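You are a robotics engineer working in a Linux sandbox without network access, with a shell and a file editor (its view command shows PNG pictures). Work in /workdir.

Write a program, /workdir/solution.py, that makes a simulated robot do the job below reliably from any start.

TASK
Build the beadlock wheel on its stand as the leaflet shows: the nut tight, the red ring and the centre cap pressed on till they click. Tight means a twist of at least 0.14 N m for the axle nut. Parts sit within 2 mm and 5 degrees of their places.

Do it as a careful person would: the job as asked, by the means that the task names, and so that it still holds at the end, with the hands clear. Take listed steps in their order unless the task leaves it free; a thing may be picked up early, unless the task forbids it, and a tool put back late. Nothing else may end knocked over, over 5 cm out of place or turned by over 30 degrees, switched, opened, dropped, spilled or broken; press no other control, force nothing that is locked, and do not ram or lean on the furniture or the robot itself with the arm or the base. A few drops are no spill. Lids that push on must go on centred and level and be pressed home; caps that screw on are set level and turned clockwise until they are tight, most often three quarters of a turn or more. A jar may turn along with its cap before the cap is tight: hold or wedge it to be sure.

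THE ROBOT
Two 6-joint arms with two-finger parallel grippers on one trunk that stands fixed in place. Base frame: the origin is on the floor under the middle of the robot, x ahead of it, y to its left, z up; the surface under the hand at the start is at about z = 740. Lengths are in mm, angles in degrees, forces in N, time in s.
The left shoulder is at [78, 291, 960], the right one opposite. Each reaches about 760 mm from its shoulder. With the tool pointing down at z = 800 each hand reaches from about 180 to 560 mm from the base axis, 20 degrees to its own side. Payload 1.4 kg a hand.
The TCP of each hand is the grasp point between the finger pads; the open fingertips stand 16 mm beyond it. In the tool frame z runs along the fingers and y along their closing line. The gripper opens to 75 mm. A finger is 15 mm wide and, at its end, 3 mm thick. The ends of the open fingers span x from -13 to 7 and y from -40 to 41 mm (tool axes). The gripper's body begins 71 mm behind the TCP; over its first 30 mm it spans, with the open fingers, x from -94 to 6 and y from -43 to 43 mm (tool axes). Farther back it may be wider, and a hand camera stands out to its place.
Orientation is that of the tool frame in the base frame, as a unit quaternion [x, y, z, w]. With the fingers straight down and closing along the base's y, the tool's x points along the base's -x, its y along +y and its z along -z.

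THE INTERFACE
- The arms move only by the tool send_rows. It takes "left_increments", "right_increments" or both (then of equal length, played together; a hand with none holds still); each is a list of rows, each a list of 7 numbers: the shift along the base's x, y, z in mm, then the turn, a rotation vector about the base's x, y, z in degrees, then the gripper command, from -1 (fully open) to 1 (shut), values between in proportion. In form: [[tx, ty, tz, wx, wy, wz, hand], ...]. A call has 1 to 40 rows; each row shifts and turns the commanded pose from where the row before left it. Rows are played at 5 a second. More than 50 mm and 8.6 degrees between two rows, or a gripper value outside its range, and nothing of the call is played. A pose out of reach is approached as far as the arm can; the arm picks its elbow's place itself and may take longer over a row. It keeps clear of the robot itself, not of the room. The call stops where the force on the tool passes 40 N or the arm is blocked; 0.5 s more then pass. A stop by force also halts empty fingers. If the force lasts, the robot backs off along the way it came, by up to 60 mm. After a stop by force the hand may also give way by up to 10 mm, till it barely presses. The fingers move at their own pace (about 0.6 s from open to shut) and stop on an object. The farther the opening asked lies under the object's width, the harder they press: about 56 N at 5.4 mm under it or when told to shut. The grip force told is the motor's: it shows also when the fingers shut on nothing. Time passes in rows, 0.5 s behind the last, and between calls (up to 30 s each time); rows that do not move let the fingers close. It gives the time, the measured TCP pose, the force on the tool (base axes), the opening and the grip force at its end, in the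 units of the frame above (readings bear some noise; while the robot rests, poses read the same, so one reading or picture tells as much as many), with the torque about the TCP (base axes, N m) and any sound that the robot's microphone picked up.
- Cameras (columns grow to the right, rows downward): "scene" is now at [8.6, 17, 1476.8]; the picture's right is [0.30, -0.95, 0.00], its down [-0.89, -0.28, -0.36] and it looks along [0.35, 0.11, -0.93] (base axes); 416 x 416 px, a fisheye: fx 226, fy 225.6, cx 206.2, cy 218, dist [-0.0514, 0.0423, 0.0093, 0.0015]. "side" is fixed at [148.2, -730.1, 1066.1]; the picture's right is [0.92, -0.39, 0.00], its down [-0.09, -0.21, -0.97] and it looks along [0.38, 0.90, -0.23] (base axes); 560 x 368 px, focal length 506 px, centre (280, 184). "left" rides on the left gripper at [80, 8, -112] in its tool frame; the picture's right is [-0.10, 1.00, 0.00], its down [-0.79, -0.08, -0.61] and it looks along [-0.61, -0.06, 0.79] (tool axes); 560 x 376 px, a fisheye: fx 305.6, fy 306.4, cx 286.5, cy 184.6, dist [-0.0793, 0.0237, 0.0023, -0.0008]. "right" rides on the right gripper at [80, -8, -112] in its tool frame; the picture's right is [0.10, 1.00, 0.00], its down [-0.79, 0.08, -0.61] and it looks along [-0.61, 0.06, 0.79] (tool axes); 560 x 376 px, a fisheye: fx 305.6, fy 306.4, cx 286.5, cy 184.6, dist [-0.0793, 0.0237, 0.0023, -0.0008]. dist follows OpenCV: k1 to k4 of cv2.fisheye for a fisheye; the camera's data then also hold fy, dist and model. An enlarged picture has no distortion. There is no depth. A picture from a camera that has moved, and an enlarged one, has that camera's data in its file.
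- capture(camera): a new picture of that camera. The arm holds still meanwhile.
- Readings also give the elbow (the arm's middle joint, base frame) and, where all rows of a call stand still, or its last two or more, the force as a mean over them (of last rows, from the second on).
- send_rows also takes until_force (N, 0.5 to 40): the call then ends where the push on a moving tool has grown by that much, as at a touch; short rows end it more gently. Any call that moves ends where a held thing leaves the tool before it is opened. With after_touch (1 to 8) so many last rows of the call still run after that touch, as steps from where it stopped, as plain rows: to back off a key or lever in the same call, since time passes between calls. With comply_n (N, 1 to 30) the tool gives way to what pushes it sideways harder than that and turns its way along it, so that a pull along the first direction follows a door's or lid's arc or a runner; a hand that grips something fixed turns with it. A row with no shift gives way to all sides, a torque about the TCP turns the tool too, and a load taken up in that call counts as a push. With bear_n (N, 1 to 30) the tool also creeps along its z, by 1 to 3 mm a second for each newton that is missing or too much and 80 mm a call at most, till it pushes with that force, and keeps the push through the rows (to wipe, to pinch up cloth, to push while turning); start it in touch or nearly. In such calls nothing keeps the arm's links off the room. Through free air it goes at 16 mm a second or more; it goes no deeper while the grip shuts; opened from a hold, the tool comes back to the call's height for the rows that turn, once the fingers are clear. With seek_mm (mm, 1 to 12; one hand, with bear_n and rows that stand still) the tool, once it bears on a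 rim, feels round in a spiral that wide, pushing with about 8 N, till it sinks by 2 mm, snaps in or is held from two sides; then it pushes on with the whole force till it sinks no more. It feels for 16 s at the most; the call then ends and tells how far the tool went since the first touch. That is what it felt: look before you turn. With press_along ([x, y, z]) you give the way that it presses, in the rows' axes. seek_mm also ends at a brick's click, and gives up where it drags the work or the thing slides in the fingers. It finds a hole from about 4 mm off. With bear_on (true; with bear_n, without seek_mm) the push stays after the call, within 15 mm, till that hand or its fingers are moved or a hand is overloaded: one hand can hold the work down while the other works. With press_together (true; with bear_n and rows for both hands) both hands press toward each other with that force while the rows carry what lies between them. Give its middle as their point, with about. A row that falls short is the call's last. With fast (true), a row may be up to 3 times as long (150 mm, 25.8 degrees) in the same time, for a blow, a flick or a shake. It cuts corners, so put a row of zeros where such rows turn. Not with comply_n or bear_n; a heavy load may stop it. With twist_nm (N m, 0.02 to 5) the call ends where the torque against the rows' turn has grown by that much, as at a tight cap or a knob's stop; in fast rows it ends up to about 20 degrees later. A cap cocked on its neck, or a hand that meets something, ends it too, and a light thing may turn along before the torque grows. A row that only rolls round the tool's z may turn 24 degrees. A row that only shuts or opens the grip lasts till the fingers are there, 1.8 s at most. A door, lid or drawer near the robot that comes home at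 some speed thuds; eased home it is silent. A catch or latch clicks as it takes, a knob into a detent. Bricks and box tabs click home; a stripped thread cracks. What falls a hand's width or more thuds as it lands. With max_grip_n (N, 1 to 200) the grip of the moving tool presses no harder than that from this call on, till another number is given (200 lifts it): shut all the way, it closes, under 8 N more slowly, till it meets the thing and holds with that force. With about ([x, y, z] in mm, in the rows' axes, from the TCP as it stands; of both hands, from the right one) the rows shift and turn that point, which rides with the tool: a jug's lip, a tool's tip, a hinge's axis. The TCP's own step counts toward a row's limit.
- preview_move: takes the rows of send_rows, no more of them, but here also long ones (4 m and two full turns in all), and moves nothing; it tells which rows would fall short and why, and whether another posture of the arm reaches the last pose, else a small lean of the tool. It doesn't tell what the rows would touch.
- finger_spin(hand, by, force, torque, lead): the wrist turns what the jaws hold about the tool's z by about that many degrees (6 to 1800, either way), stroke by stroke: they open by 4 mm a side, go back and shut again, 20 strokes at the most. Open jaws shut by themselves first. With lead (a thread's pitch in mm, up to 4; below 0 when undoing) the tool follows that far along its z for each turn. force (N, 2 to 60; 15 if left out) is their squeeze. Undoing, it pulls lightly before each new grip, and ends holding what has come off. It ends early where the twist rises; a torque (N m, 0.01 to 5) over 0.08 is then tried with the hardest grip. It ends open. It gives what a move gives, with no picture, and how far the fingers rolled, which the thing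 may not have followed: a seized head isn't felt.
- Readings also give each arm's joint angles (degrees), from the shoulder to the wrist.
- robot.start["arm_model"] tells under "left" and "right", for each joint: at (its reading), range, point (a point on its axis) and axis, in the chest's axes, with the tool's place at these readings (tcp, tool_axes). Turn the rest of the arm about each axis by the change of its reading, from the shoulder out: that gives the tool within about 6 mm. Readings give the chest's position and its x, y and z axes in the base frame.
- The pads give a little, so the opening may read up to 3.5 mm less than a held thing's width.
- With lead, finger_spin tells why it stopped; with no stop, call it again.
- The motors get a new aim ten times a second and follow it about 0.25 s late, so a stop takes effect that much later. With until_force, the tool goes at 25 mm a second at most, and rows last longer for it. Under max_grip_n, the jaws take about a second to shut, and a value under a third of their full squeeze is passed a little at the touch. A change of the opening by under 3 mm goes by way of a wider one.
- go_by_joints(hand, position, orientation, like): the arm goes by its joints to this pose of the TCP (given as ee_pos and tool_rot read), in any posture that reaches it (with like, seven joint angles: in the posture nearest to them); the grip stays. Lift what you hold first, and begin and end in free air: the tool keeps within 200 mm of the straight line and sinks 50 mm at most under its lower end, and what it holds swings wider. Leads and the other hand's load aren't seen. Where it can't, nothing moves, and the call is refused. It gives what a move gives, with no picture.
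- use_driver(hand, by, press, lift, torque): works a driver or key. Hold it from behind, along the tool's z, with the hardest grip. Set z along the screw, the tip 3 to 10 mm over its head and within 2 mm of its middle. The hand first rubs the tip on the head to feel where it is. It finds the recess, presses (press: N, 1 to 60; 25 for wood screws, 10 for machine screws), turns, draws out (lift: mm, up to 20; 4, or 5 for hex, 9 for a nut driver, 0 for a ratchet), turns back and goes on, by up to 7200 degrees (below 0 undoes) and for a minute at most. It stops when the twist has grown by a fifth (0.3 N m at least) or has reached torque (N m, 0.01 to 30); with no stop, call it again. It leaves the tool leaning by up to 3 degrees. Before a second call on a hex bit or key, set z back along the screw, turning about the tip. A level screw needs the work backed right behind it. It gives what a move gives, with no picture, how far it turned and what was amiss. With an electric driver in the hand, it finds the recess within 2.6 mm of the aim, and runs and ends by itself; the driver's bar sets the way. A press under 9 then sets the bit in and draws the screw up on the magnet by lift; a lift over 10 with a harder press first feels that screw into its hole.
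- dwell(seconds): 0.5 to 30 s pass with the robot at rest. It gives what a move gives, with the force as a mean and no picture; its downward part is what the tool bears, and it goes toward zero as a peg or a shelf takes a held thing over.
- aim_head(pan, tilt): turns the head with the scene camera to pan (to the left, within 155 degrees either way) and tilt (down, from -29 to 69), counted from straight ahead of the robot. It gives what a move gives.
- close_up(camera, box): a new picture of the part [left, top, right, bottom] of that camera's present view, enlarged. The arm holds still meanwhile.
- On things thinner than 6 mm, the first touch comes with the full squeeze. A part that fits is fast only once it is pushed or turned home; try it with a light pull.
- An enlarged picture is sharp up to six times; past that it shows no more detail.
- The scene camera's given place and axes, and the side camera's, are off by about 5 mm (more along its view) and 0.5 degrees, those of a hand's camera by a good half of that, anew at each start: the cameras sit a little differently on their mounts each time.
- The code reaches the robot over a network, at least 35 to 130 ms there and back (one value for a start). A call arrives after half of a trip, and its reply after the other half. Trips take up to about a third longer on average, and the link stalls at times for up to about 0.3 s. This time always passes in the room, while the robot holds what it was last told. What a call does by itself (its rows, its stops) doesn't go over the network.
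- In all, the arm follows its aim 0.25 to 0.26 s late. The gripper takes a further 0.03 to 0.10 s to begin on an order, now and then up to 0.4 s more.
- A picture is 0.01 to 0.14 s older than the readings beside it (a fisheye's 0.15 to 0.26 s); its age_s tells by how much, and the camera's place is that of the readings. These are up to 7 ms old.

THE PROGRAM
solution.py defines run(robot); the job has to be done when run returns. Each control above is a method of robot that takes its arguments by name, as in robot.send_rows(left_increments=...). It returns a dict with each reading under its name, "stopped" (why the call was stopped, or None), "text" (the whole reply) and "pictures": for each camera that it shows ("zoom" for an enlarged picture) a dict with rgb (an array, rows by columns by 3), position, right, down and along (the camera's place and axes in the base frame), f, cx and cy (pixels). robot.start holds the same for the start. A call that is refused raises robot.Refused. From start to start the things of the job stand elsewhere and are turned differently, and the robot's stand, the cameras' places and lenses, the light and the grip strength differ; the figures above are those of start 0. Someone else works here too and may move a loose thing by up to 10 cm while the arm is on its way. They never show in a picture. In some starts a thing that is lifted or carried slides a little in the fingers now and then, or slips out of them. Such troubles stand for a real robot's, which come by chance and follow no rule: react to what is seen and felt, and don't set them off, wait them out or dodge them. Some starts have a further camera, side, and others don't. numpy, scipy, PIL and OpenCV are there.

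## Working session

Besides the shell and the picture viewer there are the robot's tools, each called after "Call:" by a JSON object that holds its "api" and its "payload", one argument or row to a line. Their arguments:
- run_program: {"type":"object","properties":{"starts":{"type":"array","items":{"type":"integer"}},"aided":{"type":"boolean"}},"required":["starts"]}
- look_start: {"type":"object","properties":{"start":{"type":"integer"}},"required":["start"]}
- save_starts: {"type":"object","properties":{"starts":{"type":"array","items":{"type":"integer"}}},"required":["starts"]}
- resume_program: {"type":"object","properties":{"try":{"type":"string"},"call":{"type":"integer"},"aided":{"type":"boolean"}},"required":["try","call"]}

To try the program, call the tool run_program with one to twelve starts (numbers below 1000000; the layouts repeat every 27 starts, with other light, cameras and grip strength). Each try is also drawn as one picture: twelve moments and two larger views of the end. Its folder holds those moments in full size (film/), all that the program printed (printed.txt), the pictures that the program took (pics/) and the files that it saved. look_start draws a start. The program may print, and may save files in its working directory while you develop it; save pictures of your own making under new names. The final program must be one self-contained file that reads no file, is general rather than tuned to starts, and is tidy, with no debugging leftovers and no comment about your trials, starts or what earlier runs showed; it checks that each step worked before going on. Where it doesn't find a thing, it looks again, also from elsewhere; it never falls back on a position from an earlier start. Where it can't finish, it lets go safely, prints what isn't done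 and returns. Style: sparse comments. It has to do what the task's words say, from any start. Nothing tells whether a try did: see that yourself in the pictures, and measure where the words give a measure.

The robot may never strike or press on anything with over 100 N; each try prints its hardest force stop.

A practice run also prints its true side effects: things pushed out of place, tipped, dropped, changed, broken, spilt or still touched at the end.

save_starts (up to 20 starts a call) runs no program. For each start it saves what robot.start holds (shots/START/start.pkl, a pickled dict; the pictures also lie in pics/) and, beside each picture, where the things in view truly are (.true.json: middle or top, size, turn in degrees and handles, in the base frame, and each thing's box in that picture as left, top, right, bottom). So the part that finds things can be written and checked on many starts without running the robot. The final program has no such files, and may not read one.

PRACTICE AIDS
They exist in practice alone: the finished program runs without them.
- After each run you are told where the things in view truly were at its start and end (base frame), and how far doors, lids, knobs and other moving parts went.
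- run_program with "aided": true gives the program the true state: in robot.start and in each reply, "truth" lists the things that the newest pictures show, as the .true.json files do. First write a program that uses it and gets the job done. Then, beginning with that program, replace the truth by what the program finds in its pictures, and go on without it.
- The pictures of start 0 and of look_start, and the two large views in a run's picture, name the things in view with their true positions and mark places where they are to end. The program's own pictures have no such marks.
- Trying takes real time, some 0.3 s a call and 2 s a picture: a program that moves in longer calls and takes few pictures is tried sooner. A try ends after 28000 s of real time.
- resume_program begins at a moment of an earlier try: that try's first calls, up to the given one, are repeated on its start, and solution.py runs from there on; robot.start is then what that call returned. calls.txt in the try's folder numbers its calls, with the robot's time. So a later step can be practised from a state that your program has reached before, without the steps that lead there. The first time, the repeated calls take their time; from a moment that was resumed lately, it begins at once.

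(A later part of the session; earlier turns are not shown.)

```bash
cd /workdir && ls && wc -l *.py && cat build.sh && cat base.py arm.py
```

```text
D.pkl
H.pkl
__pycache__
arm.py
arm_old.txt
base.py
bench.py
build.sh
dev.py
dev0.py
devdata.py
e1.py
e10.py
e11.py
e12.py
e13.py
e14.py
e2.py
e3.py
e4.py
e5.py
e6.py
e7.py
e8.py
e9.py
ehelp.py
grid.py
job.py
job_old.txt
lay.py
lay2.py
model.py
mont.py
parts.py
pics
plan.py
runs
shots
sight.py
solution.py
start0
t1.py
t10.py
t11.py
t12.py
t13.py
t14.py
t15.py
t16.py
t17.py
t18.py
t19.py
t2.py
t20.py
t21.py
t22.out
t22.py
t23.py
t24.py
t25.py
t26.py
t27.py
t28.py
t3.py
t4.py
t5.py
t6.py
t7.py
t8.py
t9.py
util.py
v
   246 arm.py
   151 base.py
   218 bench.py
    28 dev.py
    32 dev0.py
     3 devdata.py
    23 e1.py
    59 e10.py
    17 e11.py
    23 e12.py
    21 e13.py
    58 e14.py
    35 e2.py
    28 e3.py
    13 e4.py
    29 e5.py
    55 e6.py
    32 e7.py
    30 e8.py
    14 e9.py
    20 ehelp.py
    92 grid.py
   287 job.py
     9 lay.py
    18 lay2.py
   265 model.py
    13 mont.py
    42 parts.py
   163 plan.py
    59 sight.py
  1632 solution.py
    14 t1.py
    33 t10.py
    17 t11.py
    15 t12.py
    31 t13.py
    21 t14.py
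    18 t15.py
     8 t16.py
    16 t17.py
    13 t18.py
    10 t19.py
    13 t2.py
     7 t20.py
    13 t21.py
    19 t22.py
    16 t23.py
     9 t24.py
     7 t25.py
    11 t26.py
     8 t27.py
    18 t28.py
    43 t3.py
    17 t4.py
    20 t5.py
    40 t6.py
    28 t7.py
    16 t8.py
    21 t9.py
    47 util.py
  4264 total
#!/bin/bash
cd /workdir; cat base.py grid.py model.py parts.py sight.py arm.py plan.py bench.py "$@" > solution.py; python3 -m py_compile solution.py
import copy
import itertools

import numpy as np
import cv2
from scipy.spatial.transform import Rotation as Rot

UP = np.array([0.0, 0.0, 1.0])
TABLE = 740.0


def unit(v):
    return np.asarray(v, float) / np.linalg.norm(v)


def turn(vec_deg):
    return cv2.Rodrigues(np.radians(np.asarray(vec_deg, float)))[0]


def turn_of(matrix):
    return Rot.from_matrix(matrix).as_rotvec(degrees=True)


def tool_axes(heading, lean):
    """Fingers down, leaning out by `lean` toward `heading`, closing across it."""
    return turn([0, 0, heading]) @ turn([0, -lean, 0]) @ np.diag([-1.0, 1.0, -1.0])


class Pose:
    def __init__(self, p, R=None):
        self.p = np.array(p, float)
        self.R = np.eye(3) if R is None else np.array(R, float)

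    def __matmul__(self, other):
        return Pose(self.p + self.R @ other.p, self.R @ other.R)

    def inv(self):
        return Pose(-self.R.T @ self.p, self.R.T)

    def at(self, pts):
        return np.asarray(pts, float) @ self.R.T + self.p

    def local(self, pts):
        return (np.asarray(pts, float) - self.p) @ self.R

    def shifted(self, d):
        return Pose(self.p + d, self.R)

    def turned(self, vec_deg, about):
        S = turn(vec_deg)
        return Pose(about + S @ (self.p - about), S @ self.R)

    def to(self, other):
        """The shift and the turn that lead to another pose."""
        return np.r_[other.p - self.p, turn_of(other.R @ self.R.T)]

    def plus(self, step):
        return Pose(self.p + step[:3], turn(step[3:]) @ self.R)

    @property
    def tilt(self):
        return np.degrees(np.arccos(np.clip(self.R[2, 2], -1, 1)))

    @property
    def yaw(self):
        return np.degrees(np.arctan2(self.R[1, 0] - self.R[0, 1], self.R[0, 0] + self.R[1, 1]))


class Cam:
    def __init__(self, pic):
        self.rgb = pic.get("rgb")
        self.p = np.array(pic["position"], float)
        u, _, vt = np.linalg.svd(np.array([pic["right"], pic["down"], pic["along"]], float).T)
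        self.R = u @ vt
        self.f = np.array([pic["f"], pic.get("fy", pic["f"])], float)
        self.c = np.array([pic["cx"], pic["cy"]], float)
        self.k = np.array(pic["dist"], float) if pic.get("model") == "fisheye" else None

    def pixels(self, pts):
        v = (np.asarray(pts, float) - self.p) @ self.R
        if self.k is None:
            return v[..., :2] / v[..., 2:] * self.f + self.c
        r = np.hypot(v[..., 0], v[..., 1]) + 1e-9
        t = np.arctan2(r, v[..., 2])
        t = t * (1 + sum(k * t ** (2 * i + 2) for i, k in enumerate(self.k)))
        return v[..., :2] * (t / r)[..., None] * self.f + self.c

    def rays(self, uv):
        m = (np.asarray(uv, float) - self.c) / self.f
        if self.k is None:
            v = np.concatenate([m, np.ones_like(m[..., :1])], -1)
        else:
            ts = np.linspace(0, 1.4, 300)
            r = np.linalg.norm(m, axis=-1, keepdims=True) + 1e-9
            t = np.interp(r, ts * (1 + sum(k * ts ** (2 * i + 2) for i, k in enumerate(self.k))), ts)
            v = np.concatenate([m / r * np.sin(t), np.cos(t)], -1)
        return v / np.linalg.norm(v, axis=-1, keepdims=True) @ self.R.T

    def on_plane(self, uv, z):
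        d = self.rays(uv)
        return self.p + d * ((z - self.p[2]) / np.minimum(d[..., 2:], -1e-3))

    def placed(self, pose):
        other = copy.copy(self)
        other.p, other.R = pose.p, pose.R
        return other

    @property
    def pose(self):
        return Pose(self.p, self.R)


class Kinematics:
    def __init__(self, model, chest):
        keep = [0, 1, 3, 4, 5, 6]
        self.q0 = np.array(model["at"], float)[keep]
        self.lim = np.array(model["range"], float)[keep]
        self.lim[2, 0] = 16
        self.pts = np.array(model["point"], float)[keep] + chest
        self.axes = np.array([unit(a) for a in np.array(model["axis"], float)[keep]])
        self.tcp = np.array(model["tcp"], float) + chest
        u, _, vt = np.linalg.svd(np.array(model["tool_axes"], float).T)
        self.R0 = u @ vt

    def forward(self, q):
        """The tool's pose, and a point and the direction of each joint's axis."""
        R, t = np.eye(3), np.zeros(3)
        pts, axes = [], []
        for a, p, d in zip(self.axes, self.pts, np.radians(q - self.q0)):
            pts.append(R @ p + t)
            axes.append(R @ a)
            S = cv2.Rodrigues(a * d)[0]
            t = R @ (p - S @ p) + t
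            R = R @ S
        return Pose(R @ self.tcp + t, R @ self.R0), np.array(pts), np.array(axes)

    def inverse(self, goal, q):
        q, last = np.array(q, float), np.inf
        for i in range(50):
            now, pts, axes = self.forward(q)
            e = np.r_[goal.p - now.p, 200 * cv2.Rodrigues(goal.R @ now.R.T)[0].ravel()]
            miss = np.linalg.norm(e)
            if miss < 0.02:
                return q
            if i > 8 and miss > 0.98 * last:
                break
            last = miss
            J = np.c_[np.cross(axes, now.p - pts), 200 * axes].T
            dq = np.degrees(np.linalg.solve(J.T @ J + 30 * np.eye(6), J.T @ e))
            q = np.clip(q + dq * min(1, 30 / np.abs(dq).max()), *self.lim.T)
        return None


class Trouble(Exception):
    pass


class Slipped(Trouble):
    pass


class Calibration:
    """Where the tool truly is at given joint readings: a Kalman filter on joint offsets, sag and a local rest."""

    DOUBT = np.r_[[2.0] * 6, 0, 0.6, 0.6, 2, 1.5, 0.8, 7, 7, 6, 0.5, 0.5, 0.5, [0.8] * 3, [0.35] * 3, [1.0] * 3, [0.2] * 3]

    def __init__(self, kin):
        self.kin, self.x, self.P = kin, np.zeros(30), np.diag(self.DOUBT ** 2)
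        self.last = None

    def nearness(self, tool):
        return 0.0 if self.last is None else np.exp(-np.linalg.norm(self.last.to(tool) * [1, 1, 1, 3, 3, 3]) / 250)

    def weights(self, q):
        tool, pts, axes = self.kin.forward(q)
        return tool, (np.cross((pts[3] + tool.p) / 2 - pts, -UP) * axes).sum(1) / 300, pts, axes

    def tool(self, q):
        told, load, _, _ = self.weights(q)
        tool = self.kin.forward(q + self.x[:6] + self.x[6:12] * load)[0]
        tool = tool.turned(self.x[15:18], np.array([400, 0, TABLE])).shifted(self.x[12:15])
        return (tool @ Pose(self.x[18:21], turn(self.x[21:24]))).plus(self.x[24:] * self.nearness(told))

    def joints(self, goal, q, rounds=6):
        aim = goal
        for _ in range(rounds):
            q = self.kin.inverse(aim.plus(self.tool(q).to(self.kin.forward(q)[0])) if aim is goal else aim, q)
            if q is None:
                return None
            miss = self.tool(q).to(goal)
            if np.abs(miss).max() < 0.04:
                break
            aim = self.kin.forward(q)[0].plus(miss)
        return q

    def slopes(self, q, point):
        tool, load, pts, axes = self.weights(q)

        def spin(ways, centres):
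            return np.c_[np.radians(np.cross(ways, point - centres)), ways].T

        def slide(ways):
            return np.c_[ways, np.zeros((3, 3))].T

        eye, joints = np.eye(3), spin(axes, pts)
        return np.hstack([joints, joints * load, slide(eye), spin(eye, np.array([400, 0, TABLE])),
                          slide(tool.R.T), spin(tool.R.T, tool.p), slide(eye), spin(eye, tool.p)])

    def come_to(self, q):
        told = self.kin.forward(q)[0]
        keep = np.r_[np.ones(24), np.full(6, 0.7 * self.nearness(told))]
        self.x, self.last = self.x * keep, told
        self.P = self.P * np.outer(keep, keep) + np.diag((1 - keep ** 2) * self.DOUBT ** 2)

    def spread(self, q, point):
        J = self.slopes(q, point)
        return J @ self.P @ J.T

    def learn(self, q, mount, seen, noise, gate=45):
        J = self.slopes(q, seen.p)
        S = J @ self.P @ J.T + noise
        gain, before = self.P @ J.T @ np.linalg.inv(S), self.x
        miss = (self.tool(q) @ mount).to(seen)
        if miss @ np.linalg.solve(S, miss) > gate:
            return False
        for _ in range(3):
            self.x = before + gain @ ((self.tool(q) @ mount).to(seen) + J @ (self.x - before))
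        self.P = self.P - gain @ J @ self.P
        return True


class Arm:
    """One arm, steered in joint space so that the lag that friction leaves in each joint can be made up for."""

    LAG = np.array([[-0.25, -1.55, -0.8, -0.7, -0.45, -0.45], [0.25, 1.2, 0.55, 0.55, 0.45, 0.45]])
    RUN_UP = np.array([0.45, 0.8, 0.9, 0.9, 0.9, 1.0])
    STIFFNESS = np.array([80, 80, 80, 40, 10, 10])

    def __init__(self, robot, side):
        start = robot.start
        self.robot, self.side, self.sign = robot, side, 1 if side == "left" else -1
        self.kin = Kinematics(start["arm_model"][side], np.array(start["chest position"], float))
        self.cal = Calibration(self.kin)
        self.read(start)
        self.sent, self.aim = self.told, self.q.copy()
        self.lag, self.rising = self.LAG.copy(), np.ones(6, bool)
        self.lens = Cam(start["pictures"][side])
        self.nominal = self.mount = self.told.inv() @ self.lens.pose
        self.grip, self.holding, self.taken, self.heard = -1.0, [], None, []

    def read(self, reply):
        s = self.side
        self.reply, self.gap = reply, reply[s + "_finger_gap"]
        self.force, self.torque = np.array(reply[s + "_contact_force"]), np.array(reply[s + "_torque"])
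        self.told = Pose(reply[s + "_ee_pos"], Rot.from_quat(reply[s + "_tool_rot"]).as_matrix())
        q = np.array(reply[s + "_joint angles"], float)[[0, 1, 3, 4, 5, 6]]
        tool, pts, axes = self.kin.forward(q)
        weight = np.repeat([1 / 0.12, 1 / 0.08], 3)
        J = np.c_[np.radians(np.cross(axes, tool.p - pts)), axes].T * weight[:, None]
        self.q = q + np.linalg.solve(J.T @ J + np.eye(6) / 0.05 ** 2, J.T @ (tool.to(self.told) * weight))

    @property
    def tool(self):
        return self.cal.tool(self.q)

    def bearing(self, point):
        return np.degrees(np.arctan2(point[1] - self.kin.pts[0, 1], point[0] - self.kin.pts[0, 0]))

    def joints(self, goal, q=None):
        q = self.cal.joints(goal, self.q if q is None else q)
        if q is None:
            raise Trouble("a pose is out of the %s arm's reach" % self.side)
        return q

    def send(self, aims, hold=1, **options):
        """Plays joint aims as rows, which count in tenths. Gives why they ended early, if they did."""
        rows, pose = [], self.sent
        for aim in aims:
            goal = self.kin.forward(aim)[0]
            way = pose.to(goal)
            for left in range(int(np.ceil(max(np.linalg.norm(way[:3]) / 48, np.linalg.norm(way[3:]) / 8.3, 1))), 0, -1):
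                step = np.round(pose.to(goal) / left, 1)
                rows.append([*step.tolist(), self.grip])
                pose = pose.plus(step)
        rows += [[0.0] * 6 + [self.grip]] * hold
        for i in range(0, len(rows), 40):
            self.read(self.robot.send_rows(**{self.side + "_increments": rows[i:i + 40]}, **options))
            self.heard += [line for line in self.reply["text"].splitlines() if "sound" in line or "click" in line or "crack" in line]
            why = self.reply["stopped"] or next((k for k in self.reply if "reach" in k), None)
            if why:
                note("STOPPED", why)
                self.take_stock("measured" in why)
                if "left the tool" in why:
                    raise Slipped("the part slipped out of the %s hand" % self.side)
                return why
        self.sent, self.aim = pose, aims[-1] if len(aims) else self.aim
        return None

    def take_stock(self, halted):
        """After rows that ended early, makes the commanded pose the measured one."""
        self.sent, self.aim = self.told, self.q.copy()
        if not halted:
            try:
                self.read(self.robot.go_by_joints(hand=self.side, position=self.told.p.tolist(), like=self.reply[self.side + "_joint angles"],
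                                                  orientation=self.reply[self.side + "_tool_rot"]))
            except self.robot.Refused as e:
                note("REFUSED", e)

    def leads(self, path):
        """Aims that carry each joint along a path against its friction."""
        aims, mark, lag = [], self.q, self.LAG.mean(0)
        for q in path:
            moves = np.abs(q - mark) > 0.12
            lag = np.where(moves, np.where(q > mark, self.LAG[1], self.LAG[0]), lag)
            mark = np.where(moves, q, mark)
            aims.append(q + lag)
        return aims

    def give(self, force, torque=(0, 0, 0)):
        """How far the aims must lie off the joints for the tool to bear with a force and a torque."""
        tool, pts, axes = self.kin.forward(self.q)
        return np.degrees((np.cross(axes, tool.p - pts) @ force / 1000 + axes @ torque) / self.STIFFNESS)

    def line(self, goal, step=20.0, start=None, q=None):
        """Joint angles along the straight way to a pose, slowing toward its end."""
        start, path = start or self.tool, []
        way = start.to(goal)
        n = int(np.ceil(1.3 * max(np.linalg.norm(way[:3]) / step, np.linalg.norm(way[3:]) / 6, 0.5)))
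        for t in np.arange(1, n + 1) / n:
            q = self.joints(start.plus(way * (t + 0.3 * np.sin(np.pi * t) * t)), q)
            path.append(q)
        return path

    def move(self, goal, step=20.0, hold=1):
        return self.send(self.leads(self.line(goal, step)), hold)

    def rise(self, by, step=20.0, hold=1):
        return self.move(self.tool.shifted(UP * by), step, hold)

    def fall(self, goal, top, bottom):
        """Joint angles from one height over a pose to another, with no joint turning back before the pose."""
        path, way = [], 2 * self.rising - 1
        for z in [*np.linspace(top, bottom, max(int(np.ceil((top - bottom) / 4)), 2) + 1), min(bottom, 5), 0]:
            path.append(self.joints(goal.shifted(UP * z), path[-1] if path else None))
        return (np.minimum.accumulate((path * way)[::-1])[::-1] * way)[:-2]

    def hover(self, goal, height):
        """Comes down to a height over a pose with each joint running as it will to the end, and learns their lag."""
        q = self.joints(goal)
        last = q - self.joints(goal.shifted(UP * 6), q)
        self.rising = np.where(np.abs(last) > 0.04, last > 0, self.rising)
        way, which = 2 * self.rising - 1, (self.rising.astype(int), np.arange(6))
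        path = self.fall(goal, height + 14, height)
        path[:2] -= np.outer([1, 0.5], way * np.maximum(self.RUN_UP - way * (path[2] - path[0]), 0))
        why = self.send(self.leads(self.line(self.cal.tool(path[0]), 12)) + list(path[1:] + self.lag[which]), 2)
        if not why:
            note("    lag", self.aim - self.q - self.lag[which], way)
            self.lag[which] += 0.6 * (np.clip(self.aim - self.q, self.LAG[which] - 1, self.LAG[which] + 1) - self.lag[which])
        return why

    def sink(self, goal, press=0.0):
        """Goes on down from hovering."""
        aims = list(self.fall(goal, self.tool.p[2] - goal.p[2], 0)[1:] + self.lag[self.rising.astype(int), np.arange(6)])
        return self.send(aims + [aims[-1] + self.give(-UP * press)] * (press > 0), 2)

    def wiggle(self, size=1.0, roll=0.0):
        """Keeps bearing down while the wrist circles, so that a part finds its way in."""
        middle = np.r_[self.aim[:3], self.aim[3:] - self.lag[self.rising.astype(int), np.arange(6)][3:]]
        swings = [[0, 0, 0, (0.65 + 0.5 * s) * np.cos(a), (0.45 + 1.2 * s) * np.sin(a), roll * np.sin(a * 1.5)]
                  for a, s in zip(np.arange(12) * np.pi / 3, np.linspace(0.4, 1, 12) * size)]
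        return self.send([*(middle + swings), middle, self.aim], 2)

    def swing(self, q_end, hold=1):
        """Goes by the joints, never lower than the straight way."""
        a, b = self.kin.forward(self.q)[0], self.kin.forward(q_end)[0]
        n = int(np.ceil(1.3 * max(np.linalg.norm(b.p - a.p) / 35, np.abs(q_end - self.q).max() / 6, 1)))
        path = []
        for t in np.arange(1, n + 1) / n:
            t += 0.3 * np.sin(np.pi * t) * t
            q = self.q + t * (q_end - self.q)
            pose = self.kin.forward(q)[0]
            sag = a.p[2] + t * (b.p[2] - a.p[2]) - pose.p[2]
            raised = self.kin.inverse(pose.shifted(UP * sag), q) if sag > 1 else q
            path.append(q if raised is None else raised)
        return self.send(self.leads(path), hold)

    def press(self, force, rows=3):
        """Bears straight down from where the tool stands."""
        end = self.q + self.LAG.mean(0) + self.give(-UP * force) + np.sign(self.give(-UP)) * np.ptp(self.LAG, axis=0) * [0, 0.5, 0.3, 0, 0, 0]
        return self.send([self.aim + (end - self.aim) * t for t in np.arange(1, rows + 1) / rows], 2)

    def relax(self):
        return self.send([self.q + self.LAG.mean(0)])

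    def open_to(self, gap, hold=2, **options):
        self.grip = float(np.clip(1 - gap / 37.6, -1, 1))
        self.send([], hold, **options)
```

```bash
cd /workdir && cat job.py ehelp.py e14.py dev.py
```

```text
class Step:
    """A part, the grip on it, and its foot's heights over the table: at first touch, when let go, and when home."""

    def __init__(self, shape, grip, mouth, let_go, seat):
        self.shape, self.grip, self.mouth, self.let_go, self.seat = shape, grip, mouth, let_go, seat
        self.name = NAMES[shape]


STEPS = [Step(HUB, Pinch(14, 32, 17, 27), 73, 25.5, 25.5),
         Step(BACK, Pinch(56, 72, 0, 2, feel=True), 50, 17.5, 17.5),
         Step(TYRE, WallPinch(), 23.5, 19.5, 19.5),
         Step(BRASS, Pinch(50.7, 66, 17, 21.5), 59.5, 47, 28.5),
         Step(FRONT, Pinch(43.4, 49, 21, 23, feel=True), 54.5, 43.5, 43.5),
         Step(NUT, Pinch(20, 36, 5.5, 9), 73, 67.5, 61.5),
         Step(RING, Pinch(58, 72, 0, 2.5, feel=True), 67.5, 64, 64),
         Step(CAP, Pinch(19, 36, 3, 6), 78.5, 73, 73)]
PECKS = [(0, 0), (0, 0), (1.2, 0), (-1.2, 0), (0, 1.2), (0, -1.2), (2.4, 0), (-2.4, 0)]


class Job:
    def __init__(self, robot):
        self.robot, self.room = robot, Room()
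        self.eyes = Eyes(robot, self.room)
        self.arms = [Arm(robot, "left"), Arm(robot, "right")]
        self.working, self.seen_stand, self.hex_yaw = None, None, None

    def park(self, arm):
        if arm.tool.p[2] < TRAVEL - 10:
            arm.move(aloft(arm.tool), hold=0)
        arm.swing(arm.joints(Pose([215, 340 * arm.sign, 990], tool_axes(14 * arm.sign, 0))))

    def travel(self, arm, goal):
        way = arm.tool.to(goal)
        if np.linalg.norm(way[:2]) > 25 or np.linalg.norm(way[3:]) > 12:
            q = posture(arm, aloft(goal))[0]
            if q is None:
                raise Trouble("a pose is out of the %s arm's reach" % arm.side)
            if arm.tool.p[2] < TRAVEL - 10:
                arm.move(aloft(arm.tool), hold=0)
            if arm.swing(q, 0):
                raise Trouble("the %s arm was stopped on its way" % arm.side)
        arm.move(goal, hold=2)

    def use(self, arm):
        """Clears the table for an arm and, the first time, finds how its hand and camera truly stand."""
        if self.working not in (None, arm):
            self.park(self.working)
        self.working, stand = arm, self.room.stand.p
        for back, aside in ((0, 0), (60, 0), (30, 25), (30, -25)):
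            if arm in self.eyes.anchored:
                return
            out = np.r_[(stand - arm.kin.pts[0])[:2], 0]
            point = stand - unit(out) * (max(np.linalg.norm(out) - 500, 0) + back) + 140 * UP
            arm.open_to(75, 0)
            self.travel(arm, Pose(point, tool_axes(arm.bearing(stand) + aside, 20)))
            if self.eyes.fit_fingers(arm):
                self.eyes.anchor(arm)
        if arm not in self.eyes.anchored:
            raise Trouble("the %s hand's camera did not find the stand" % arm.side)

    def landing(self, arm, step, held):
        yaw = self.hex_yaw if step.shape in (BACK, FRONT) else None
        return best_landing(arm, self.room, held, step.grip.opening, self.room.stand.at([0, 0, step.let_go]), yaw)

    def plan(self, step):
        """The arm, heading and lean to take a part with, and a spot to shift it to if that grip can't mount it."""
        room, shape, grip = self.room, step.shape, step.grip

        def direct(place):
            return best_grip(self.arms, room, shape, grip, grip.mounting, place,
                             lambda arm, held: self.landing(arm, step, held)[0] + 0.7 * (arm is not self.working))

        cost, *way = direct(room.places[shape])
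        note("plan", cost, way[0] and way[0].side, way[1:])
        if cost < 14:
            return (*way, None)
        for arm in sorted(self.arms, key=lambda arm: np.linalg.norm(arm.kin.pts[0] - room.places[shape].p)):
            for spot in room.free_spots(shape, arm)[:12:2]:
                shifted, *first = best_grip([arm], room, shape, grip, grip.leans, room.places[shape],
                                            lambda arm, held: best_landing(arm, room, held, grip.opening, spot)[0])
                if shifted < np.inf and direct(Pose(spot))[0] < min(cost, 14):
                    note("relay", shifted, arm.side, first[1:], spot)
                    return (*first, spot)
        if cost == np.inf:
            raise Trouble("neither arm can take the " + step.name)
        return (*way, None)

    def sight(self, arm, shape, reach):
        """Looks at a part from where the hand stands. Tells whether it lies within `reach` of its known place."""
        self.eyes.fix(arm)
        place = self.eyes.locate(arm, shape, self.room.places[shape], reach)
        if place is None:
            self.find(shape, self.room.places[shape].p)
        else:
            self.room.places[shape] = place
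        return place is not None

    def viewpoint(self, point):
        """An arm and a pose from which its camera looks down on a point of the table."""
        ways = []
        for arm, (lean, ahead) in itertools.product(self.arms, {10: 55, 0: 25, 20: 90, 30: 140, -20: -30}.items()):
            heading = arm.bearing(point)
            tool = Pose(point + turn([0, 0, heading]) @ [-ahead, 0, 150], tool_axes(heading, lean))
            ways.append((pose_cost(arm, self.room, tool, 75, ()) + abs(lean - 5) / 10 + 3 * (arm is not self.working), arm, tool))
        cost, arm, tool = min(ways, key=lambda way: way[0])
        return (arm, tool) if cost < np.inf else (None, None)

    def find(self, shape, near):
        """Searches the table for a part with the hand cameras, nearest places first."""
        room = self.room
        room.places.pop(shape, None)
        points = room.stand.at([(x, y, 0) for x in (-170, -40, 90) for y in range(-260, 261, 130)])
        points = [near * [1, 1, 0] + TABLE * UP] + sorted(points, key=lambda point: np.linalg.norm(point - near))
        while points:
            first, *points = points
            arm, tool = self.viewpoint(first)
            if arm is None:
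                continue
            self.use(arm)
            arm.open_to(75, 0)
            self.travel(arm, tool)
            self.eyes.fix(arm)
            for point in [first] + [point for point in points if self.eyes.sees(arm, point)]:
                place = self.eyes.look_round(arm, shape, point)
                if place is not None:
                    room.places[shape] = place
                    return
            points = [point for point in points if not self.eyes.sees(arm, point)]
        raise Trouble("the %s is nowhere to be seen" % NAMES[shape])

    def fetch(self, step):
        """Takes a part in a grip that can mount it, and gives the arm."""
        shape, grip, seen_by = step.shape, step.grip, None
        for _ in range(10):
            arm, heading, lean, spot = self.plan(step)
            self.use(arm)
            arm.open_to(grip.opening, 0)
            self.travel(arm, grip.tool(self.room.places[shape].p, heading, lean).shifted(UP * (62 - grip.low)))
            if arm is not seen_by:
                seen_by = arm if self.sight(arm, shape, 20) else None
                continue
            seen_by = None
            if self.grasp(arm, step, heading, lean):
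                if spot is None:
                    return arm
                self.set_down(arm, step, spot)
        raise Trouble("the %s could not be taken" % step.name)

    def grasp(self, arm, step, heading, lean):
        room, shape, grip = self.room, step.shape, step.grip
        above = shape.height - grip.low + 8
        goal = grip.tool(room.places[shape].p, heading, lean)
        for _ in range(4):
            if arm.hover(goal, above) or not self.sight(arm, shape, 6):
                return False
            if shape is HUB:
                heading += sixths(room.places[shape].yaw - heading)
            goal = grip.tool(room.places[shape].p, heading, lean)
            note("above", arm.tool.to(goal.shifted(UP * above)))
            if np.linalg.norm(arm.tool.to(goal.shifted(UP * above))[:3]) < 2.5:
                break
        arm.sink(goal, 1.5 * grip.feel)
        note("down", arm.tool.to(goal), arm.force)
        arm.relax()
        arm.open_to(0, 4)
        note("gap", arm.gap, grip.gap(lean), arm.tool.to(goal), arm.force)
        if abs(arm.gap + 1 - grip.gap(lean)) > (4 if shape is TYRE else 2.5):
            arm.open_to(grip.opening, 4)
            return False
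        self.eyes.in_grip(arm, shape, room.places[shape])
        self.last_place = room.places.pop(shape)
        arm.rise(40, hold=2)
        middle = (arm.tool @ arm.taken).at([0, 0, shape.height / 2])
        self.eyes.in_hand(self.eyes.snap(arm, middle, 2 * min(shape.radius, 40) + 50), arm, settled=False)
        return True

    def let_go(self, arm, step):
        arm.relax()
        arm.holding = []
        arm.open_to(min(arm.gap + 1 + min(12, step.grip.opening - arm.gap), 75), 4)
        arm.move(arm.tool.shifted(-25 * arm.tool.R[:, 2] if step.shape is TYRE else 12 * UP), 4, 0)
        arm.move(aloft(arm.tool).shifted(-UP * 15), 15, 2)

    def set_down(self, arm, step, spot):
        held = arm.holding[0][1]
        cost, yaw = best_landing(arm, self.room, held, step.grip.opening, spot)
        if cost == np.inf:
            raise Trouble("the %s can't be put down" % step.name)
        place = Pose(spot, turn([0, 0, yaw]))
        self.travel(arm, (place @ held.inv()).shifted(UP * 15))
        self.eyes.fix(arm)
        arm.move((place @ held.inv()).shifted(-UP), 4)
        arm.press(3)
        now = arm.tool @ held
        self.room.places[step.shape] = Pose([*now.p[:2], TABLE], turn([0, 0, now.yaw]))
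        self.let_go(arm, step)

    def look(self, arm):
        """Looks at the stand, and gives the pose of the held part over it."""
        self.seen_stand = self.eyes.at_stand(arm) or self.room.stand
        return self.seen_stand.inv() @ arm.tool @ arm.holding[0][1] if arm.holding else None

    def over(self, arm, yaw, point):
        return Pose(self.seen_stand.at(point), turn([0, 0, yaw])) @ arm.holding[0][1].inv()

    def line_up(self, arm, yaw, point):
        """Rehearses the dive to a point, stopping short of it, till the part is seen to come down true."""
        for _ in range(4):
            arm.hover(self.over(arm, yaw, point), 7)
            seen = self.look(arm)
            note(" rehearse", seen.p - point - 7 * UP, seen.tilt)
            if np.linalg.norm((seen.p - point)[:2]) < 0.8 and seen.tilt < 2.5:
                break

    def enter(self, arm, step):
        """Brings the held part down past the point where it first meets the stack."""
        cost, yaw = self.landing(arm, step, arm.holding[0][1])
        if cost == np.inf:
            raise Trouble("the %s can't be mounted from this grip" % step.name)
        self.seen_stand = self.room.stand
        self.travel(arm, self.over(arm, yaw, [0, 0, 92]))
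        self.look(arm)
        outward = self.room.stand.R.T @ turn([0, 0, arm.bearing(self.room.stand.p)])
        for peck in PECKS:
            point = outward @ [*peck, step.mouth - 3]
            self.line_up(arm, yaw, point)
            arm.sink(self.over(arm, yaw, point), 1)
            seen = self.look(arm)
            note(" try", seen.p, seen.tilt, arm.force, arm.heard)
            if seen.p[2] > step.mouth - 1.5:
                arm.wiggle(1.5, 3 * step.shape.sixfold)
                seen = self.look(arm)
                note(" wiggle", seen.p, seen.tilt, arm.force, arm.heard)
            if seen.p[2] < step.mouth - 1.5 and step.mouth - step.let_go < 8:
                return yaw
            if step.mouth - 6 < seen.p[2] < step.mouth - 1.5:
                arm.move(self.over(arm, yaw, [0, 0, step.mouth - 9]), 3, 2)
                seen = self.look(arm)
                note(" deeper", seen.p, seen.tilt, arm.force, arm.heard)
            if seen.p[2] <= step.mouth - 6:
                return yaw
            if step.shape is not TYRE and 1.2 < abs(seen.p[2] - step.mouth) < 6:
                self.eyes.felt_at(arm, step.mouth - seen.p[2])
        raise Trouble("the %s would not go on" % step.name)

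    def mount(self, arm, step):
        yaw = self.enter(arm, step)
        arm.move(self.over(arm, yaw, [0, 0, step.let_go]), 5)
        note("lowered", arm.force)
        if step.let_go == step.seat:
            arm.press(5)
            note("pressed", self.look(arm).p, arm.force)
        self.let_go(arm, step)
        return yaw

    def inspect(self, arm, step, yaw):
        """The pose of a part on the stack, and how well it is seen there."""
        room, shape = self.room, step.shape
        room.built.append((shape, Pose([0, 0, step.seat], turn([0, 0, yaw - room.stand.yaw]))))
        self.look(arm)
        room.built.pop()
        home = Pose(self.seen_stand.at([0, 0, step.seat]), turn([0, 0, yaw]))
        pic = self.eyes.snap(arm, home.at([0, 0, shape.height - 5]), 110)
        stack = [(part, self.seen_stand @ room.stand.inv() @ pose) for part, pose in room.stacked()]
        pose, score = refine(pic, shape, home, [0.3, 0.3, 4, 0.5, 0.5, 10], stack, widths=COARSE_TO_FINE)
        note("placed", self.seen_stand.local(pose.p), pose.yaw - yaw, pose.tilt, score)
        show("placed", pic, [(shape, pose)], stack)
        room.built.append((shape, Pose([0, 0, step.seat], turn([0, 0, pose.yaw - room.stand.yaw]))))
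        if shape in (HUB, BRASS):
            others = [body for body in room.stacked() if body[0] is not HUB]
            hub = best_yaw(pic, HUB, self.seen_stand @ room.built[0][1], others)
            hub, score = refine(pic, HUB, hub, [0.5, 0.5, 1, 0.3, 0.3, 5], others)
            self.hex_yaw = hub.yaw
            note("hub", self.seen_stand.local(hub.p), hub.yaw, score)

    def recover(self, step):
        """Frees the hand after a mishap and finds the part again."""
        arm, room, shape = self.working, self.room, step.shape
        if arm.holding:
            fell = (arm.tool @ arm.holding[0][1]).p
            note("FELL FROM", fell, arm.gap)
            room.places[shape], arm.holding = Pose([*fell[:2], TABLE]), []
        arm.open_to(step.grip.opening)
        arm.move(aloft(arm.tool))
        self.find(shape, room.places[shape].p)

def peek(job,z=55,h=47):
    robot=job.robot
    if not hasattr(peek,'cam'):
        try: peek.cam=Cam(robot.capture(camera='side')['pictures']['side'])
        except Exception: return
    u,v=peek.cam.pixels(job.room.stand.at([0,0,z]));im=robot.close_up(camera='side',box=[int(u-h),int(v-h),int(u+h),int(v+h)])['pictures']['zoom']['rgb']
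    show.n=getattr(show,'n',0)+1;cv2.imwrite('%02d_side.png'%show.n,(255*(im[:,:,::-1]/255.)**.6).astype(np.uint8))
def begin(robot):
    job=Job(robot);cheat(robot,job.room,job.eyes)
    for a in job.arms: job.park(a)
    return job
def fetch(job,step):
    for i in range(3):
        try:
            a=job.fetch(step);job.travel(a,Pose(job.room.stand.at([0,0,92]),turn([0,0,job.landing(a,step,a.holding[0][1])[1]]))@a.holding[0][1].inv());return a
        except Slipped: job.recover(step)
def do(job,step):
    note('=====',step.name,job.arms[0].reply['time'])
    a=fetch(job,step);y=job.mount(a,step);job.inspect(a,step,y);return a

def extra(a):
    r=a.reply;return [l for l in r['text'].splitlines() if not l.startswith(('left_','right_','chest','head','time'))]
def spin(job,a,yaw):
    room=job.room;held=a.holding[0][1];S=job.seen_stand;robot=job.robot
    def at(y,z): return Pose(S.at([0,0,z]),turn([0,0,y]))@held.inv()
    ok=[d for d in range(-100,101,10) if posture(a,at(yaw+d,63))[1]<4];hi,lo=yaw+min(max(ok),90),yaw+max(min(ok),-90);note('range',lo-yaw,hi-yaw)
    z=job.look(a).p[2];now=yaw
    def arc(y0,y1,z,step):
        n=int(abs(y1-y0)/step)+1;q=None;path=[]
        for y in np.linspace(y0,y1,n+1)[1:]: q=a.joints(at(y,z),q);path.append(q)
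        return path
    def nutz():
        job.look(a);pic=job.eyes.snap(a,S.at([0,0,z+10]),60)
        p,sc=refine(pic,NUT,Pose(job.seen_stand.at([0,0,z])),[.4,.4,2,.5,.5,0],room.stacked(),widths=COARSE_TO_FINE);show('nut',pic,[(NUT,p)],room.stacked());return job.seen_stand.local(p.p),sc
    tight=0
    for k in range(22):
        path=arc(now,lo,z,7);g=a.give(-UP*2.5)
        why=a.send([q+g for q in a.leads(path)],3,max_grip_n=14,twist_nm=0.14)
        P=S.inv()@a.tool@held
        note('stroke',k,why,'lag',a.aim-g-a.q,'F',a.force,'T',a.torque,'gap',a.gap,extra(a),'pos',P.p,(a.tool@held).yaw-lo)
        if why or a.torque[2]>.16: tight+=1
        a.relax();a.holding=[];a.open_to(28,2)
        a.send(a.leads(arc((a.tool@held).yaw,(a.tool@held).yaw+(hi-(a.tool@held).yaw)%360,z,8)),2);now=hi
        p,sc=nutz();S=job.seen_stand;z=p[2] if sc>.3 else z;note('  nut',p,sc,'hand',(S.inv()@a.tool@held).p-[0,0,z],'stand',room.stand.p,room.stand.yaw)
        if tight>=2: break
        a.move(at(hi,z));a.open_to(0,5,max_grip_n=14)
    a.move(at(hi,z));a.open_to(0,5,max_grip_n=200);a.press(6);q0=a.q.copy();aim=a.aim.copy()
    for T in np.arange(1,16)*.1:
        a.send([aim+a.give(0*UP,-UP*T)],3);note('twist',T,'dq',a.q-q0,'lag',(a.aim-a.q)[5],'T',a.torque,a.gap,extra(a))
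        if a.heard or a.torque[2]>.33: break
    a.relax();a.open_to(30,3);note(nutz(),room.stand.yaw);a.rise(30)
def height(job,a,shape,z):
    job.look(a);S=job.seen_stand;pic=job.eyes.snap(a,S.at([0,0,z+4]),80)
    p,sc=refine(pic,shape,Pose(S.at([0,0,z])),[.4,.4,2,1,1,0],job.room.stacked(),widths=COARSE_TO_FINE);show('height',pic,[(shape,p)],job.room.stacked());note('height',S.local(p.p),p.tilt,sc)
def run(robot):
    job=begin(robot)
    for step in STEPS[:5]: do(job,step)
    step=STEPS[5];note('===== nut');a=fetch(job,step);y=job.enter(a,step)
    a.press(5);note('press',job.look(a).p,a.force,a.heard);a.relax()
    spin(job,a,y);job.room.built.append((NUT,Pose([0,0,61.5])))
    for step in STEPS[6:]:
        note('=====',step.name);a=fetch(job,step);a.heard=[];step.let_go=step.mouth-3;held=a.holding[0][1]
        yaw=job.landing(a,step,a.holding[0][1])[1];job.seen_stand=job.room.stand;job.travel(a,job.over(a,yaw,[0,0,92]));job.look(a)
        job.line_up(a,yaw,np.array([0,0,step.mouth-2]));a.sink(job.over(a,yaw,[0,0,step.seat-1]),1);note(extra(a))
        for F in (3,8,14,20):
            a.press(F);note('press',F,(job.seen_stand.inv()@a.tool@a.holding[0][1]).p,a.force,extra(a))
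            if a.heard: break
        T=a.tool;job.let_go(a,step);height(job,a,step.shape,step.seat)
        if not a.heard:
            heading=np.degrees(np.arctan2(-T.R[0,1],T.R[1,1]));lean=np.degrees(np.arccos(-T.R[2,2]))
            a.open_to(48 if step.shape is RING else 0,3);goal=Pinch(0,0,0,1.5).tool(job.seen_stand.at([0,0,step.seat+step.shape.height]),heading,lean)
            a.hover(goal,8);job.look(a);a.hover(goal,8);a.sink(goal,2)
            for F in (5,12,18,24,28,31):
                a.press(F);note('poke',F,goal.to(a.tool),a.force,extra(a))
                if a.heard: break
            a.relax();a.rise(25,hold=2);a.open_to(60);height(job,a,step.shape,step.seat)
        job.inspect(a,step,yaw)

PARTS={v:k for k,v in NAMES.items()}
np.set_printoptions(suppress=True,precision=2,linewidth=200)
def note(*a):
    with open('log.txt','a') as f: print(*[round(float(x),2) if isinstance(x,(float,np.floating)) else x for x in a],file=f)
log=note
def show(name,pic,items,others=(),size=560):
    im=(255*(pic.rgb/255.)**.6).astype(np.uint8)
    for s,p in items:
        for q in pic.visible(s,p,others)[1]: cv2.circle(im,(int(q[0]*16),int(q[1]*16)),10,(0,255,0),-1,cv2.LINE_AA,4)
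    show.n=getattr(show,'n',0)+1
    cv2.imwrite('%02d_%s.png'%(show.n,name),im[:,:,::-1])
def cheat(robot,room,eyes):
    s=int(np.argmin(np.linalg.norm(np.array(LEFT)-robot.start['left_ee_pos'],axis=1)))
    for k,(x,y,a) in LAY[s].items():
        if k=='STAND': room.stand=Pose([x,y,TABLE],turn([0,0,a+90]))
        else: room.places[globals()[k]]=Pose([x,y,TABLE],turn([0,0,a]))
    eyes.mat=Pose(room.stand.p,room.stand.R)

def side(robot,name='side'):
    pass

def dump(pic,arm,eyes):
    import pickle
    def P(p): return None if p is None else (p.p,p.R)
    N={v:k for k,v in PARTS.items()};r=eyes.room
    with open('dump.pkl','ab') as f: pickle.dump(dict(pose=P(arm.tool@pic.mount),mount=P(pic.mount),gap=arm.gap,side=arm.side,q=arm.q,t=arm.reply['time'],mat=P(eyes.mat),stand=P(r.stand),
      places={N[s]:P(p) for s,p in r.places.items()},built=[(N[s],P(p)) for s,p in r.built],holding=[(N[s],P(p)) for s,p in arm.holding],f=pic.f[0],c=pic.c),f)
```

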